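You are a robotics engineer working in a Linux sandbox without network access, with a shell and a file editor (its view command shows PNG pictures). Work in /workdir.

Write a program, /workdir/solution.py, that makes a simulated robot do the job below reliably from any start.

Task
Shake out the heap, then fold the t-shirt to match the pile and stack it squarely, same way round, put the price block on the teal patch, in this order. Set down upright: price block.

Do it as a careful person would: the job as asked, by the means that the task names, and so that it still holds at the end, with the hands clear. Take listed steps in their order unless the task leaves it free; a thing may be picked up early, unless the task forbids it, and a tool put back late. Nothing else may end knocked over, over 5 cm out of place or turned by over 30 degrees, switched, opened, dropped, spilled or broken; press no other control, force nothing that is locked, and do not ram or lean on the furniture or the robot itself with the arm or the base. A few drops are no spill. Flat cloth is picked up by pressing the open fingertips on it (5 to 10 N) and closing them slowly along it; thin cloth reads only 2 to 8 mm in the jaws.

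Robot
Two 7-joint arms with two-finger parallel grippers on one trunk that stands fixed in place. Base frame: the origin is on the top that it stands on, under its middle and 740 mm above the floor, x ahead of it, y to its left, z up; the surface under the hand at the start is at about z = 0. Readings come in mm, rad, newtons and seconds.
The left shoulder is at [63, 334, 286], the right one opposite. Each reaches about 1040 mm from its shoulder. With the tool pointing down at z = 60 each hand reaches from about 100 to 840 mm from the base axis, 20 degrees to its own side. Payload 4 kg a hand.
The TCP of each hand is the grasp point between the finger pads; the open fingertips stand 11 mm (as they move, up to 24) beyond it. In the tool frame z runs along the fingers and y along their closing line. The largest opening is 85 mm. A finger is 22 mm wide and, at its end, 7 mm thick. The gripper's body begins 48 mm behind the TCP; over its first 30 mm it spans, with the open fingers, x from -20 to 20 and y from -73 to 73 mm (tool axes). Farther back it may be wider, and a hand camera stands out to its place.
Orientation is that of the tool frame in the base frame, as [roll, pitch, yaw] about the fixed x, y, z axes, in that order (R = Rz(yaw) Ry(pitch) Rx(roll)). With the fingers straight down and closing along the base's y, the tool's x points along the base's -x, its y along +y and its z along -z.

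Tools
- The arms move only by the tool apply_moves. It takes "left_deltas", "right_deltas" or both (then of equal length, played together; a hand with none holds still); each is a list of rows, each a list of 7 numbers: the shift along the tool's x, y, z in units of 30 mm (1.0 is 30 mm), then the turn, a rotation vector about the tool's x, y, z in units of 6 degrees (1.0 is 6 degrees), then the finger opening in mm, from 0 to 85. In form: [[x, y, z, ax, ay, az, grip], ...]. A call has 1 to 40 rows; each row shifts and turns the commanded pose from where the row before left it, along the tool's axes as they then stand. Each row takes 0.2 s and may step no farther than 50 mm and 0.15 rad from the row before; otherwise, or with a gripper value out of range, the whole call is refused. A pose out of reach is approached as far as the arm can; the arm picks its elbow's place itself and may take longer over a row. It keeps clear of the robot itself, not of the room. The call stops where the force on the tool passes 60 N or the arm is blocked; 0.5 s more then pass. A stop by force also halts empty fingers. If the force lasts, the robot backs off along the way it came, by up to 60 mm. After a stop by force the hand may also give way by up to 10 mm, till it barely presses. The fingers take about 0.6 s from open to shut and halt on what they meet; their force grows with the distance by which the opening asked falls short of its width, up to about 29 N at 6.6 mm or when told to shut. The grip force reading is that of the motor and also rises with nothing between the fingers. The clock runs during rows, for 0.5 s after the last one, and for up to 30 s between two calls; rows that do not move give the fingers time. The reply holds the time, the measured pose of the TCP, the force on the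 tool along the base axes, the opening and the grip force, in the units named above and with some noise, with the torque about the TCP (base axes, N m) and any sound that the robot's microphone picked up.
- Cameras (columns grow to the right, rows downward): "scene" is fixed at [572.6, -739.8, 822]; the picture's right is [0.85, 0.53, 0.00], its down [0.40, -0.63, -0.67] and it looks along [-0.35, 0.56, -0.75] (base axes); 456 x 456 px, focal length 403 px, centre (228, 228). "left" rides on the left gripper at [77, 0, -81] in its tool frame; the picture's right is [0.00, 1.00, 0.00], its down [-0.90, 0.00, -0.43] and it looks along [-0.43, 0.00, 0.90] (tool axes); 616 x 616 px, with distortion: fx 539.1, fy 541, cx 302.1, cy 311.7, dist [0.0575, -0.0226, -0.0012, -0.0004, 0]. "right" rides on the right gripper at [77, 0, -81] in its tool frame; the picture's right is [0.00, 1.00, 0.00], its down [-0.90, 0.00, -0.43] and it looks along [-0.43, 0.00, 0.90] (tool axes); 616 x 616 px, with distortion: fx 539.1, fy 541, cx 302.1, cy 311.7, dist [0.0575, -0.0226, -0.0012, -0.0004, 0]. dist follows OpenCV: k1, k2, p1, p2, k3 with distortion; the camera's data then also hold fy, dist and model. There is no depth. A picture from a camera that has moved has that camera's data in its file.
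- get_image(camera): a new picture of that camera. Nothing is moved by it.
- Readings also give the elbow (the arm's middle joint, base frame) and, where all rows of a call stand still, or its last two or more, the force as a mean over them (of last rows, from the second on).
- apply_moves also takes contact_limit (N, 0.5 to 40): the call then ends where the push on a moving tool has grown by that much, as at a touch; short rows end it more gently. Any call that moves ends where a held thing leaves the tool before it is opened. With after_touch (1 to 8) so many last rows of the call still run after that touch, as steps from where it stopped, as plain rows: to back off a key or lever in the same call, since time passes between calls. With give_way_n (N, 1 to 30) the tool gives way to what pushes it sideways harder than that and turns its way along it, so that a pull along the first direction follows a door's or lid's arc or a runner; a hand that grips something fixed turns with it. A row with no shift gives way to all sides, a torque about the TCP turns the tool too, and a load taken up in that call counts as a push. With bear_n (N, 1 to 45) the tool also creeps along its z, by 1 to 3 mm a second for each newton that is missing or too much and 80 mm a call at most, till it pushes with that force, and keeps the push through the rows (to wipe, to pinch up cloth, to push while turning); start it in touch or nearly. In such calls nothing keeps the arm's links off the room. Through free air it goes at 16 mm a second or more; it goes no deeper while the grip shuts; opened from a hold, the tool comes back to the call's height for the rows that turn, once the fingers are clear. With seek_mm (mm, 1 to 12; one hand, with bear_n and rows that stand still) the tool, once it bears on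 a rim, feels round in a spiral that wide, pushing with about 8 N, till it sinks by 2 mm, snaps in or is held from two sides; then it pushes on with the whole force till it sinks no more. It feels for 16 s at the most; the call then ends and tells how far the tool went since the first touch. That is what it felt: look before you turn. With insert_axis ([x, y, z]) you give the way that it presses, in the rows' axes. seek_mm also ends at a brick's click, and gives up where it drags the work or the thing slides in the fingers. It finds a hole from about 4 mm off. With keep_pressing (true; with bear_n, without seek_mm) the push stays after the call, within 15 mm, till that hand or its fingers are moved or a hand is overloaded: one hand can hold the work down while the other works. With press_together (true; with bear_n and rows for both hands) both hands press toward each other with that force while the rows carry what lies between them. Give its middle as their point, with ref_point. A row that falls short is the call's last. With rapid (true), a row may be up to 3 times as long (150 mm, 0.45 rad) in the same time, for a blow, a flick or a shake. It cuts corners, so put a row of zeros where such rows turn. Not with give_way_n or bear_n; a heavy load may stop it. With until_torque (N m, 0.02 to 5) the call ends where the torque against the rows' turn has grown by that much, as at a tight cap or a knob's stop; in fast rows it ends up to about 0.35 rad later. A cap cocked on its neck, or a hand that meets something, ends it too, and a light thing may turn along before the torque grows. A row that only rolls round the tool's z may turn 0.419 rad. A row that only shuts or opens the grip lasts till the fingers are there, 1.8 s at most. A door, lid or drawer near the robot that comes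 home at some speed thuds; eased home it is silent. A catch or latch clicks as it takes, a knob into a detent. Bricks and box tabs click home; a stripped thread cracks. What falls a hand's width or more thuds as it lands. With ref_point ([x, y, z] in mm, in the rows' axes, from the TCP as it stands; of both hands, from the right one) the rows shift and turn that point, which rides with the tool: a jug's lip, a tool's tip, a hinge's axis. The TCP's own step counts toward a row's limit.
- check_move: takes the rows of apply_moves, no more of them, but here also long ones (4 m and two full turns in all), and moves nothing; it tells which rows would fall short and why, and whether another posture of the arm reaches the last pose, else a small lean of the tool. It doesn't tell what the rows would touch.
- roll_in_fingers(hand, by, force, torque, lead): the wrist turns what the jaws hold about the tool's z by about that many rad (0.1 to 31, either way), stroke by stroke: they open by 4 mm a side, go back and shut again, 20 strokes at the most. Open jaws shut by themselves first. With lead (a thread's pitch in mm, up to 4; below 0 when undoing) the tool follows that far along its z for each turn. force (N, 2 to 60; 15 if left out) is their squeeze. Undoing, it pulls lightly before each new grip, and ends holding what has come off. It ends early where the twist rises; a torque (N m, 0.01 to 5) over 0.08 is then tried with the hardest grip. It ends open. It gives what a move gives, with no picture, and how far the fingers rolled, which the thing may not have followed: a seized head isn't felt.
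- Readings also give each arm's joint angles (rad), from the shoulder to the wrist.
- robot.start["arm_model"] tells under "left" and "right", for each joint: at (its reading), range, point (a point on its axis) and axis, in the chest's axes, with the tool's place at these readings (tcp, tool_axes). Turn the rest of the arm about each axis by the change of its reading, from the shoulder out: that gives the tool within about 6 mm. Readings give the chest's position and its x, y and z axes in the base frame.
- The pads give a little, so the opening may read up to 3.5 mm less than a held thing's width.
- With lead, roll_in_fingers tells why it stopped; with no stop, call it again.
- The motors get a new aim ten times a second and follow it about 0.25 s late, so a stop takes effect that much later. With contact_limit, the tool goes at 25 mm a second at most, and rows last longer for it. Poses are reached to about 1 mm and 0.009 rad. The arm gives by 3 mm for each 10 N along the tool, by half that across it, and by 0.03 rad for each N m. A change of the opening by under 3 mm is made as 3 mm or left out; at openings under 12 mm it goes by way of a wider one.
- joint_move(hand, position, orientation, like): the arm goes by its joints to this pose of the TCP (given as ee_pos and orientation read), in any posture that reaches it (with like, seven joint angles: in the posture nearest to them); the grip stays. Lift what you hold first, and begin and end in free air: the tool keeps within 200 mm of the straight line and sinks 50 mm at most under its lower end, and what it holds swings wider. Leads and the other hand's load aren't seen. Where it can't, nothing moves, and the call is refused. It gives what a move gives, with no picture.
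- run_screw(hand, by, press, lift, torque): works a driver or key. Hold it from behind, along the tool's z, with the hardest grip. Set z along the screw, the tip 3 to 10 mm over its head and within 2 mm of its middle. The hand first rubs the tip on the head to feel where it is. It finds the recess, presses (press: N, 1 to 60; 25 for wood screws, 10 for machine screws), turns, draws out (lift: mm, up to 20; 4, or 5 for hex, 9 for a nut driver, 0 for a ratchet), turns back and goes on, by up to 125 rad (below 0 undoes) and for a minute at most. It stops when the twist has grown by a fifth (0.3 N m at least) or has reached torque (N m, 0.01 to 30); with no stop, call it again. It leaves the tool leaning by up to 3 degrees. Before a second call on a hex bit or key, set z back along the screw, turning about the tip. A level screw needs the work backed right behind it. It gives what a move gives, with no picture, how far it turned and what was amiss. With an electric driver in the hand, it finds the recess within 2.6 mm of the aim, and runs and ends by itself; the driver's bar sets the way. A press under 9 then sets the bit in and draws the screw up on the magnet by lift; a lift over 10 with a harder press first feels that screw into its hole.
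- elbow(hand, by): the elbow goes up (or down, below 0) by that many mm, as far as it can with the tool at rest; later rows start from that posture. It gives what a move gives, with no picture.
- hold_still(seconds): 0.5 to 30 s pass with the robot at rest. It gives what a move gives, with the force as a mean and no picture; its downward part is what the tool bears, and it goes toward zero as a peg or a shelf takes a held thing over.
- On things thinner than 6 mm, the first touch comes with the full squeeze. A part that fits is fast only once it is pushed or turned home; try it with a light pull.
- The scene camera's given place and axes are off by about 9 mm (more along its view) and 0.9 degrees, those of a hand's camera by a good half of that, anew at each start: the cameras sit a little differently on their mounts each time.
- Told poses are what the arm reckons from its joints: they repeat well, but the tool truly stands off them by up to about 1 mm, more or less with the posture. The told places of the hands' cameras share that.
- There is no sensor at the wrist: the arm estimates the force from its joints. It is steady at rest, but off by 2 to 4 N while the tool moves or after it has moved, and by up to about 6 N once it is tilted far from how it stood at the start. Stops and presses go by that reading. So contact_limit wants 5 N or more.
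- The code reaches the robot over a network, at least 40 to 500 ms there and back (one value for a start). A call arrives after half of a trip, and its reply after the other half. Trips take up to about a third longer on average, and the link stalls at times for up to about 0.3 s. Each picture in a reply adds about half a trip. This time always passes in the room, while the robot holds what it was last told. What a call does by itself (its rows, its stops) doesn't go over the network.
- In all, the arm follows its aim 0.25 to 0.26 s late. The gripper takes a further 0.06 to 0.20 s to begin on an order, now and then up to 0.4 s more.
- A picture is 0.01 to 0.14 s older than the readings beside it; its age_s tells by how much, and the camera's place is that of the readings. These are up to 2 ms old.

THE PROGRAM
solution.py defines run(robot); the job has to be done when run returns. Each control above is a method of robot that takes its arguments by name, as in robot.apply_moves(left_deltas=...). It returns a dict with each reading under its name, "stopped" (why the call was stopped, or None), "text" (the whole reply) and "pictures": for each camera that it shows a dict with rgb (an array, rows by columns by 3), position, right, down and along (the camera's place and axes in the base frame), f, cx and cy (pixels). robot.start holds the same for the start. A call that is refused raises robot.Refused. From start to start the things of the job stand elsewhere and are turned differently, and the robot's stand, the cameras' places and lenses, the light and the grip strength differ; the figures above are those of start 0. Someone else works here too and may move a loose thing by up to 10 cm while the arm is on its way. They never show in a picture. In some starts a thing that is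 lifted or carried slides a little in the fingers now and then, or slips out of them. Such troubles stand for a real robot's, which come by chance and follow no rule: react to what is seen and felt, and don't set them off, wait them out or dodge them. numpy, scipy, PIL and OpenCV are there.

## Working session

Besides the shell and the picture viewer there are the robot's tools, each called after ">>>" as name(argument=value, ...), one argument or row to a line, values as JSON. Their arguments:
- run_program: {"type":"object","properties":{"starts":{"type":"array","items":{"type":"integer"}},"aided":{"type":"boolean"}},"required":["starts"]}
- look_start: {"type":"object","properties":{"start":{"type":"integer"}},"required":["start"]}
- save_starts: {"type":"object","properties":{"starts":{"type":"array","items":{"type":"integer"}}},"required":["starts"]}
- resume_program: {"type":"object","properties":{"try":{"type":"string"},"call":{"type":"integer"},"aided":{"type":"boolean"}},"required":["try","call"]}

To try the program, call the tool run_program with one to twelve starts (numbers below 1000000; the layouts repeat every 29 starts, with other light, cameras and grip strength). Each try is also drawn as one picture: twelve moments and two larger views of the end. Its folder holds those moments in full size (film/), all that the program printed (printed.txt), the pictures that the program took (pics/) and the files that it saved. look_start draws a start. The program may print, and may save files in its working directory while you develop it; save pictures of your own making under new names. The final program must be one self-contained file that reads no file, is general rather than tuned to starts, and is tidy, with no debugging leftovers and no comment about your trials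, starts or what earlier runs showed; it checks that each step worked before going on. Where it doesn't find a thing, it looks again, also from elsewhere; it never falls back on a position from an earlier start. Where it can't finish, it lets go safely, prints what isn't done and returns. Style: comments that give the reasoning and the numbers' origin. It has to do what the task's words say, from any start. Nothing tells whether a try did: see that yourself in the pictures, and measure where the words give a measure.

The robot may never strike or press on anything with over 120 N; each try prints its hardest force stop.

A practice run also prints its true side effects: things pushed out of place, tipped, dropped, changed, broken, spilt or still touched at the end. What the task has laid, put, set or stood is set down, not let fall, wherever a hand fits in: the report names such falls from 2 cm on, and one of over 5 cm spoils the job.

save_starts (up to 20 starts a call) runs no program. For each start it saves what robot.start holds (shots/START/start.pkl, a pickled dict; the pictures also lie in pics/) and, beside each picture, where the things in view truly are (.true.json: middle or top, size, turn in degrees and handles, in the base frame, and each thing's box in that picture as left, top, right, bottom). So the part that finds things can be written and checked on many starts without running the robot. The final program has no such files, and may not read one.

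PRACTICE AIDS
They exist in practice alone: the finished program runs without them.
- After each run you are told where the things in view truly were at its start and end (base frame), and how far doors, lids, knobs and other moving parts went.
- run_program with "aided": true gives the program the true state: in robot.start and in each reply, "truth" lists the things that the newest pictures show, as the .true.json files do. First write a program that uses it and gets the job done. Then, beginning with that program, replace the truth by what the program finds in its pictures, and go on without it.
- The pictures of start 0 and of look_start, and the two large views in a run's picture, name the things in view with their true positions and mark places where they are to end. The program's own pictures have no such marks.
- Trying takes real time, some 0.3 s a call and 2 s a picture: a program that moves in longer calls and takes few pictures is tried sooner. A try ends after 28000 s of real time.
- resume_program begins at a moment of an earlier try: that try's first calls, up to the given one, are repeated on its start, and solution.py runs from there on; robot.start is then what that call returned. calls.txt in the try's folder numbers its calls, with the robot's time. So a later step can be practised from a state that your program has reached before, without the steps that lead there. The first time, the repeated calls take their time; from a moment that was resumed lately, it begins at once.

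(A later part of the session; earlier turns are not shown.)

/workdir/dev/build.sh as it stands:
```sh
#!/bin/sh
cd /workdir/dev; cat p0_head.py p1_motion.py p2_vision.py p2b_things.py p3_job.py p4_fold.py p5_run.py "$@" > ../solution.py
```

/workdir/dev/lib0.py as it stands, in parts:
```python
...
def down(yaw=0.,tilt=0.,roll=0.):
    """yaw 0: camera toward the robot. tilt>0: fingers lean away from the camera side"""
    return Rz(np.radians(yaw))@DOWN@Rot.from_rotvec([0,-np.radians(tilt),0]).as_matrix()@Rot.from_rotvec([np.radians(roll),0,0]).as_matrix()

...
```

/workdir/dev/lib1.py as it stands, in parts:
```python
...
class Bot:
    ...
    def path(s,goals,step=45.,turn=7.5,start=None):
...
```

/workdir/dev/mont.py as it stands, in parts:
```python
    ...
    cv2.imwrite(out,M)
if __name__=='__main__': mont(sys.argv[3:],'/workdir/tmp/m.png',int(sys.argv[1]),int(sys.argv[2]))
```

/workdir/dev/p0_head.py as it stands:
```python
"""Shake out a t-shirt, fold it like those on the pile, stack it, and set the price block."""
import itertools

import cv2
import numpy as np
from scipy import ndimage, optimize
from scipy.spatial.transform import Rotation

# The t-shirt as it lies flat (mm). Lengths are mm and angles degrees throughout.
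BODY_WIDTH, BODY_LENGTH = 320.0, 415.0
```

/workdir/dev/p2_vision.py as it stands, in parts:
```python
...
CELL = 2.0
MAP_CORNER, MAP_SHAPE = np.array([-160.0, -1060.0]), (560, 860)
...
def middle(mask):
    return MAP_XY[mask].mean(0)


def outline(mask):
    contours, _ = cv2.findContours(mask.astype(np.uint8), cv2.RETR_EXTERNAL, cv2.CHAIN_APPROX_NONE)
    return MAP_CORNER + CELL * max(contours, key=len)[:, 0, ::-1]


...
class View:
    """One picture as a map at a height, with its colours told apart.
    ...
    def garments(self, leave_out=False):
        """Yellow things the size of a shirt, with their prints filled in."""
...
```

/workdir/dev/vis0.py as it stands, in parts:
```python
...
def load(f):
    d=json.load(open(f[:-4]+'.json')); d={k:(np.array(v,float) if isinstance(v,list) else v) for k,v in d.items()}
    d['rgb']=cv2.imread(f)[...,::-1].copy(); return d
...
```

View /workdir/runs/009_start10/film.png

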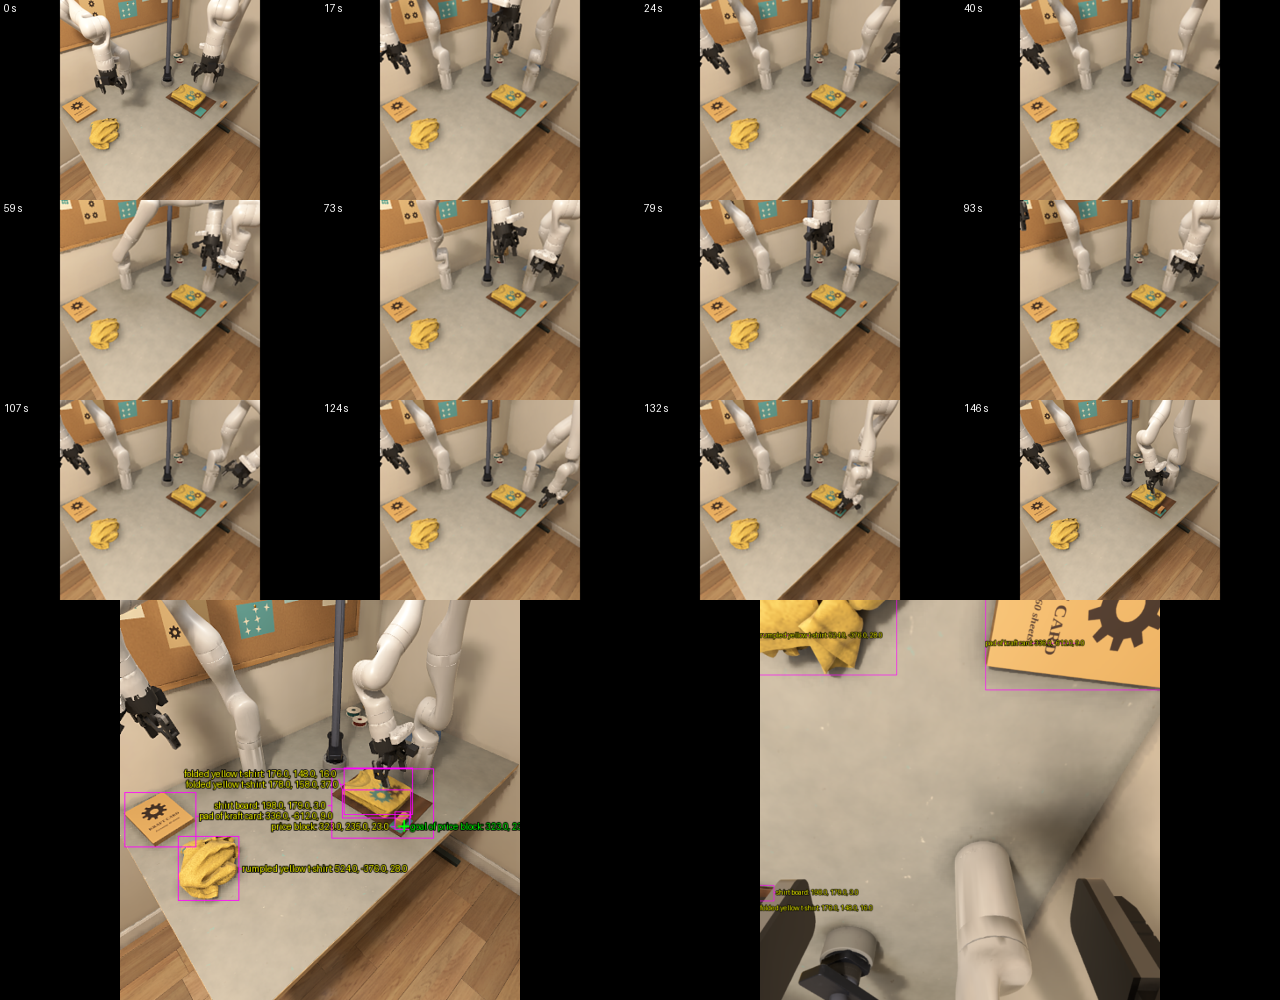

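```bash
cd /workdir && cat > dev/off.py <<'E'
import sys,glob,json; sys.path.insert(0,'/workdir/dev')
exec(''.join(open('/workdir/dev/'+f).read() for f in ['p0_head.py','p1_motion.py','p2_vision.py','p2b_things.py','p3_job.py','p4_fold.py','p5_run.py']))
from vis0 import load
def crop(view,centre,half,marks=(),shape=None,scale=2):
    im=np.clip(view.rgb,0,255).astype(np.uint8)[...,::-1]
    i,j=((np.array(centre)-MAP_CORNER)/CELL).astype(int); h=int(half/CELL)
    im=np.pad(im,((h,h),(h,h),(0,0)))[i:i+2*h,j:j+2*h]; im=cv2.resize(im,None,fx=scale,fy=scale,interpolation=cv2.INTER_CUBIC)
    px=lambda p:tuple(int(v) for v in (((np.array(p[:2])-MAP_CORNER)/CELL-[i-h,j-h]+.5)*scale)[::-1])
    if shape is not None:
        for p in outline(shape): cv2.circle(im,px(p),0,(255,0,0))
    for p,c in marks: cv2.circle(im,px(p),4,c,-1)
    return im[::-1,::-1].copy()
def sheet(ims,cols,out='/workdir/tmp/m.png'):
    H=max(i.shape[0] for i in ims); W=max(i.shape[1] for i in ims)
    M=np.zeros((H*((len(ims)+cols-1)//cols),W*cols,3),np.uint8)
    for k,i in enumerate(ims): M[H*(k//cols):H*(k//cols)+i.shape[0],W*(k%cols):W*(k%cols)+i.shape[1]]=i
    cv2.imwrite(out,M)
def label(im,t): cv2.putText(im,str(t),(4,14),0,0.5,(0,0,255),1,cv2.LINE_AA); return im
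E
cat > /tmp/t2.py <<'E'
exec(open('/workdir/dev/off.py').read())
ims=[]
for s in [1,10,21,24]:
    T=json.load(open(f'/workdir/shots/{s}/pics/000_scene.true.json'))['things']; H=T[0]
    f=sorted(glob.glob(f'/workdir/runs/009_start{s}/pics/*_right.png'))[-2]
    v=View(load(f)); g=min(v.garments(),key=lambda g:np.linalg.norm(middle(g)-H['centre'][:2]))
    ims.append(label(crop(v,H['centre'][:2],160,[(H['own_corners'][2],(0,0,255)),(H['own_corners'][1],(0,255,0))],g,2.5),s))
sheet(ims,4)
E
python3 /tmp/t2.py
```

```text
(no output)
```

View /workdir/tmp/m.png

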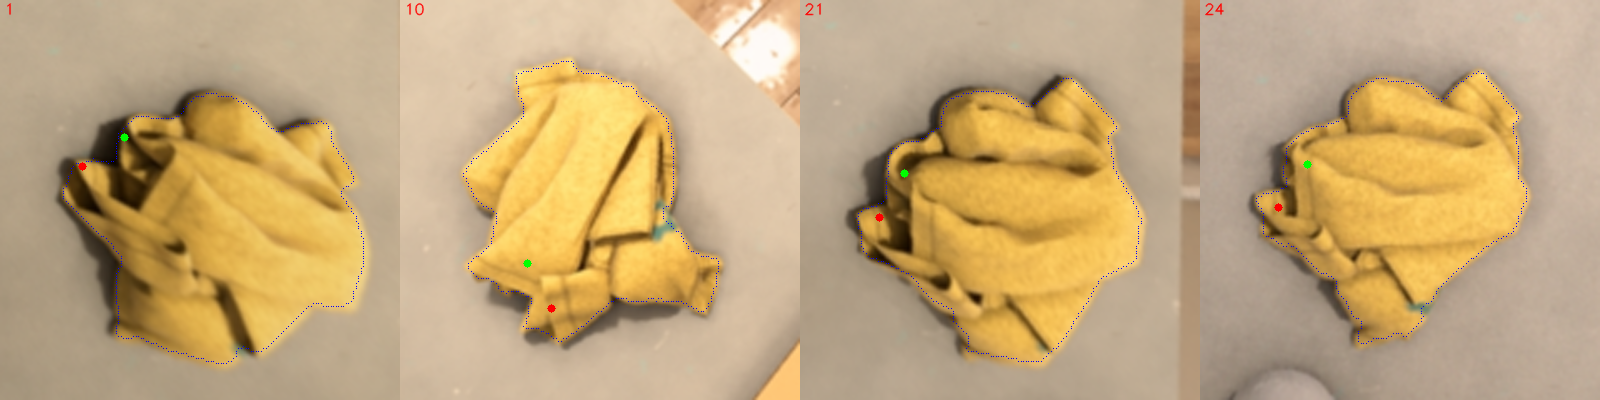

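```bash
cd /workdir && cat > dev/p1_motion.py <<'E'
# ---------------------------------------------------------------------------
# Moving the hands
#
# A pose is [x, y, z, yaw, lean_x, lean_y]. At yaw 0 the fingers close along y
# and the hand's camera is on the robot's side. The lean is the horizontal
# direction toward which the fingers point, times their angle from straight down.
# ---------------------------------------------------------------------------

HANDS = ("left", "right")
OTHER = {"left": "right", "right": "left"}
SHOULDER = {"left": np.array([60.0, 330, 286]), "right": np.array([60.0, -330, 286])}
UPPER_ARM, FOREARM, WRIST_TO_TCP = 421.0, 314.0, 310.0  # from robot.start["arm_model"]
TIP = 24.0  # nearly shut fingertips stand this far beyond the TCP
CAMERA_PLACE = np.array([77.0, 0, -81])
CAMERA_LOOK = np.array([-0.33, 0, 0.944])  # 6 degrees above the picture's middle, clear of the fingers
LEANS = np.array([(a, b) for a in range(-80, 81, 2) for b in range(-80, 81, 2)
                  if a * a + b * b <= 6400], float)
# Balls that enclose wrist, gripper and cameras: x, y, z in the tool frame, and radius.
HAND_BALLS = np.array([(0, 0, -290, 48), (0, 0, -240, 48), (0, 0, -190, 48), (0, 0, -140, 46), (0, 0, -95, 43),
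                       (0, 38, -55, 30), (0, -38, -55, 30), (0, 22, -5, 22), (0, -22, -5, 22),
                       (80, 0, -85, 36), (55, 0, -165, 46)], float)


class Trouble(Exception):
    """A step did not go as planned; things have to be looked at afresh."""


def unit(v):
    v = np.asarray(v, float)
    return v / max(np.linalg.norm(v), 1e-9)


def heading(degrees):
    return np.array([np.cos(np.radians(degrees)), np.sin(np.radians(degrees))])


def bearing(v):
    return float(np.degrees(np.arctan2(v[1], v[0])))


def left_of(v):
    return np.array([-v[1], v[0]])


def shifted(pose, x=0.0, y=0.0, z=0.0):
    return np.array(pose, float) + [x, y, z, 0, 0, 0]


def tool_axes(yaw, leans):
    """The tool's axes as columns, for one lean or for many."""
    leans = np.radians(leans)
    tilt = Rotation.from_rotvec(np.stack([leans[..., 1], -leans[..., 0], 0 * leans[..., 0]], -1))
    return (tilt * Rotation.from_rotvec([0, 0, np.radians(yaw)])).as_matrix() @ np.diag([-1.0, 1, -1])


def pointing(leans):
    """The fingers' direction, for one lean or for many."""
    leans = np.radians(leans)
    angle = np.linalg.norm(leans, axis=-1, keepdims=True)
    return np.concatenate([leans * np.sinc(angle / np.pi), -np.cos(angle)], -1)


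def arm_angles(wrist):
    """How steeply upper arm and forearm rise (rad) with the elbow up, for a wrist seen from the shoulder."""
    span = np.linalg.norm(wrist, axis=-1)
    rise = np.arcsin(wrist[..., 2] / span)

    def corner(near, far):
        return np.arccos(np.clip((span ** 2 + near ** 2 - far ** 2) / (2 * span * near), -1, 1))

    return rise + corner(UPPER_ARM, FOREARM), rise - corner(FOREARM, UPPER_ARM)


def gap(poses):
    """The room between the two arms."""
    arms = []
    for hand, pose in poses.items():
        wrist = pose[:3] - WRIST_TO_TCP * pointing(pose[4:])
        upper, _ = arm_angles(wrist - SHOULDER[hand])
        elbow = SHOULDER[hand] + UPPER_ARM * np.r_[unit((wrist - SHOULDER[hand])[:2]) * np.cos(upper), np.sin(upper)]
        links = np.vstack([np.linspace(SHOULDER[hand] * [1, 1, 0], SHOULDER[hand], 6),
                           np.linspace(SHOULDER[hand], elbow, 8), np.linspace(elbow, wrist, 7)])
        arms.append((np.vstack([links, pose[:3] + HAND_BALLS[:, :3] @ tool_axes(pose[3], pose[4:]).T]),
                     np.r_[np.full(len(links), 55.0), HAND_BALLS[:, 3]]))
    (a, radii_a), (b, radii_b) = arms
    return (np.linalg.norm(a[:, None] - b, axis=-1) - radii_a[:, None] - radii_b).min()


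class Arms:
    """Finds poses that the arms can take, turns way points into rows and plays them."""

    def __init__(self, robot):
        self.robot = robot
        self.forward = np.array([1.0, 0])  # across the table, away from the wall behind it
        self.pose, self.grip, self.reading = {}, {}, robot.start
        for hand in HANDS:
            width = robot.start[hand + "_gripper_width"]
            self.grip[hand] = float(min(round(width), 85)) if width > 25 else 0.0
        self._take(robot.start)
        self.rows, self.end = [], dict(self.pose)

    def _take(self, reply):
        self.reading = reply
        for hand in HANDS:
            axes = Rotation.from_euler("xyz", reply[hand + "_orientation"]).as_matrix()
            lean = unit(axes[:2, 2]) * np.degrees(np.arccos(np.clip(-axes[2, 2], -1, 1)))
            yaw = -bearing((tool_axes(0, lean).T @ axes)[:2, 0])
            # The last joint stops where the camera faces the shoulder, so yaws run from -50 to 310.
            self.pose[hand] = np.array([*reply[hand + "_ee_pos"], (yaw + 50) % 360 - 50, *lean])

    def width(self, hand):
        return self.reading[hand + "_gripper_width"]

    # ----- poses

    def strain(self, hand, places, leans):
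        """By how much (roughly mm) each pose lies outside the arm's easy range, elbow up."""
        fingers = pointing(leans)
        wrist = places - WRIST_TO_TCP * fingers
        reach = wrist - SHOULDER[hand]
        span, out = np.linalg.norm(reach, axis=-1), np.linalg.norm(reach[..., :2], axis=-1) + 1e-6
        upper, fore = arm_angles(reach)
        along = (reach * fingers)[..., :2].sum(-1) / out * np.cos(fore) + fingers[..., 2] * np.sin(fore)
        bend = np.degrees(np.arccos(np.clip(along, -1, 1)))
        # The elbow's range allows a span of 243 to 735 mm and the wrist bends by 117 degrees. With
        # the upper arm upright two shoulder joints line up, and the elbow drifts sideways.
        over = [span - 712, 262 - span, 4 * (bend - 110), 2 * (np.degrees(upper) - 78)]
        # Walls may stand right behind the arms' feet and to the left, and a post stands between them.
        feet = np.array([SHOULDER[h][:2] for h in HANDS])
        back, left = -self.forward, left_of(self.forward)
        for part in (wrist[..., :2], (places - 110 * fingers)[..., :2]):
            over += [part @ back - (feet @ back).max() + 15, part @ left - (feet @ left).max() - 40,
                     115 - np.linalg.norm(part, axis=-1)]
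        return np.maximum(over, 0).sum(0)

    def within_reach(self, hand, pose):
        """The pose with its lean changed as little as the arm needs."""
        pose = np.array(pose, float)
        if self.strain(hand, pose[:3], pose[4:]) > 0:
            cost = 3 * self.strain(hand, pose[:3], LEANS) + np.linalg.norm(LEANS - pose[4:], axis=1)
            pose[4:] = LEANS[np.argmin(cost)]
        return pose

    def view_pose(self, hand, target, distance, yaw, other):
        """A pose from which the hand's camera looks at the target as steeply as the arm allows,
        clear of the other hand's pose."""
        leans = LEANS[(LEANS % 4 == 0).all(1)]
        axes = tool_axes(yaw, leans)
        look = axes @ CAMERA_LOOK
        places = target - distance * look - axes @ CAMERA_PLACE
        strain = self.strain(hand, places, leans)
        for i in np.argsort(np.degrees(np.arccos(np.clip(-look[:, 2], -1, 1))) + 3 * strain)[:250]:
            pose = np.array([*places[i], yaw, *leans[i]])
            if strain[i] < 10 and pose[2] > 140 and gap({hand: pose, OTHER[hand]: other}) > 60:
                return pose
        raise Trouble(f"the {hand} camera cannot get there")

    def pinch_poses(self, hand, point, closing, height, lean):
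        """Poses with both fingertips at the height, the best first. The tool may lean only about the
        closing line, or one tip would stay in the air; where that won't do, the line is turned."""
        tilts, found = np.arange(-50.0, 51, 2)[:, None], []
        for yaw in range(60, 251, 5):
            leans = tilts * heading(yaw)
            places = np.array([*point, height]) - TIP * pointing(leans)
            places[:, 2] += 11 * np.abs(np.sin(np.radians(tilts[:, 0])))  # a 22 mm finger's corner
            off_line = abs((yaw - bearing(closing)) % 180 - 90)
            cost = (5 * self.strain(hand, places, leans) + np.linalg.norm(leans - lean, axis=1)
                    + 0.8 * off_line + 0.05 * abs(yaw - self.end[hand][3]))
            found += [(cost[i], np.array([*places[i], yaw, *leans[i]])) for i in np.argsort(cost)[:12:3]]
        return sorted(found, key=lambda entry: entry[0])

    # ----- moves

    def to(self, goals, grip=None, step=48.0, turn=8.0):
        """Queue a straight move; a row takes 0.2 s and may go 50 mm and 8.6 degrees."""
        goals = {hand: self.within_reach(hand, pose) for hand, pose in goals.items()}
        grip = {} if grip is None else {hand: grip for hand in goals}

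        def between(a, b):
            count = max([1] + [int(np.ceil(max(np.linalg.norm(b[h][:3] - a[h][:3]) / step,
                                               np.linalg.norm(b[h][3:] - a[h][3:]) / turn))) for h in b])
            return [{h: a[h] + (b[h] - a[h]) * i / count for h in b} for i in range(1, count + 1)]

        rows, last = [], dict(self.end)
        for station in between(last, goals):
            for poses in between(last, {h: self.within_reach(h, pose) for h, pose in station.items()}):
                if gap({**last, **poses}) < min(5, gap(last) - 1):
                    self.forget()
                    raise Trouble("the arms would meet")
                last = {**last, **poses}
                rows.append((last, grip, set(goals)))
        self.rows, self.end = self.rows + rows, last
        return self

    def fingers(self, hands, *openings):
        """Queue one row for each opening, with the hands at rest."""
        for opening in openings:
            self.rows.append((self.end, {hand: opening for hand in hands}, set(hands)))
        return self

    def forget(self):
        self.rows, self.end = [], dict(self.pose)

    def play(self, guarded=False, **options):
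        """Run what is queued. Unless guarded, a stop or a pose not reached is trouble."""
        rows, calls = self.rows, int(np.ceil(len(self.rows) / 40))
        try:
            for k in range(calls):
                part = rows[k * len(rows) // calls:(k + 1) * len(rows) // calls]
                hands = set().union(*(row[2] for row in part))
                stopped = self._call(part, hands, options)["stopped"]
                if stopped and (not guarded or "left the tool" in stopped):
                    raise Trouble(stopped)
                if stopped:
                    break
                for hand in hands:
                    if not guarded and np.linalg.norm(self.pose[hand][:3] - part[-1][0][hand][:3]) > 20:
                        raise Trouble(f"the {hand} hand fell short")
        finally:
            self.forget()

    def _call(self, part, hands, options):
        deltas, most = {}, 3 if options.get("rapid") else 1
        for hand in hands:
            pose, deltas[hand] = self.pose[hand], []
            place, axes = pose[:3], tool_axes(pose[3], pose[4:])
            for poses, grip, _ in part:
                pose, self.grip[hand] = poses[hand], float(grip.get(hand, self.grip[hand]))
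                # Capped at a row's limits, in case the hand stands a little off the plan.
                shift = axes.T @ (pose[:3] - place)
                shift *= min(1, 49.5 * most / max(np.linalg.norm(shift), 1e-9))
                turn = Rotation.from_matrix(axes.T @ tool_axes(pose[3], pose[4:])).as_rotvec()
                turn *= min(1, 0.148 * most / max(np.linalg.norm(turn), 1e-9))
                place, axes = place + axes @ shift, axes @ Rotation.from_rotvec(turn).as_matrix()
                deltas[hand].append([*(shift / 30).tolist(), *(np.degrees(turn) / 6).tolist(), self.grip[hand]])
        self._take(self.robot.apply_moves(**{hand + "_deltas": d for hand, d in deltas.items()}, **options))
        return self.reading

    def swing(self, hand, pose):
        """Go by the joints, into the plain elbow-up posture that the rows are planned for."""
        pose, side = self.within_reach(hand, pose), 1 if hand == "right" else -1
        azimuth = bearing(pose[:3] - WRIST_TO_TCP * pointing(pose[4:]) - SHOULDER[hand])
        like = np.radians([side * azimuth, 25, 0, 75, 0, 75, side * (pose[3] - azimuth - 180)])
        angles = Rotation.from_matrix(tool_axes(pose[3], pose[4:])).as_euler("xyz")
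        try:
            self._take(self.robot.joint_move(hand=hand, position=pose[:3].tolist(),
                                             orientation=angles.tolist(), like=like.tolist()))
        except self.robot.Refused as refusal:
            raise Trouble(f"the {hand} arm cannot swing: {refusal}") from None
        finally:
            self.forget()

    def raise_elbows(self):
        """Over many moves an elbow sinks sideways, toward a wall or the other arm."""
        for hand in HANDS:
            wrist = self.pose[hand][:3] - WRIST_TO_TCP * pointing(self.pose[hand][4:]) - SHOULDER[hand]
            elbow = np.array(self.reading[hand + "_elbow"]) - SHOULDER[hand]
            sunk = UPPER_ARM * np.sin(arm_angles(wrist)[0]) - elbow[2]
            if abs(elbow[:2] @ left_of(unit(wrist[:2]))) > 90 and sunk > 8:
                self._take(self.robot.elbow(hand=hand, by=float(sunk)))
        self.forget()


E
python3 - <<'E'
# check yaw extraction
exec(open('/workdir/dev/p0_head.py').read()+open('/workdir/dev/p1_motion.py').read())
for yaw,lean in [(130,(10,-20)),(250,(-30,5)),(0,(0,0))]:
    axes=tool_axes(yaw,np.array(lean,float))
    l=unit(axes[:2,2])*np.degrees(np.arccos(-axes[2,2]))
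    print(l,-bearing((tool_axes(0,l).T@axes)[:2,0]),pointing(np.array(lean,float)),axes[:,2])
E
```

```text
[ 10. -20.] 130.0 [ 0.17013606 -0.34027212 -0.92480733] [ 0.17013606 -0.34027212 -0.92480733]
[-30.   5.] -109.99999999999997 [-0.49935372  0.08322562 -0.86239165] [-0.49935372  0.08322562 -0.86239165]
[0. 0.] -0.0 [ 0.  0. -1.] [ 0.  0. -1.]
```

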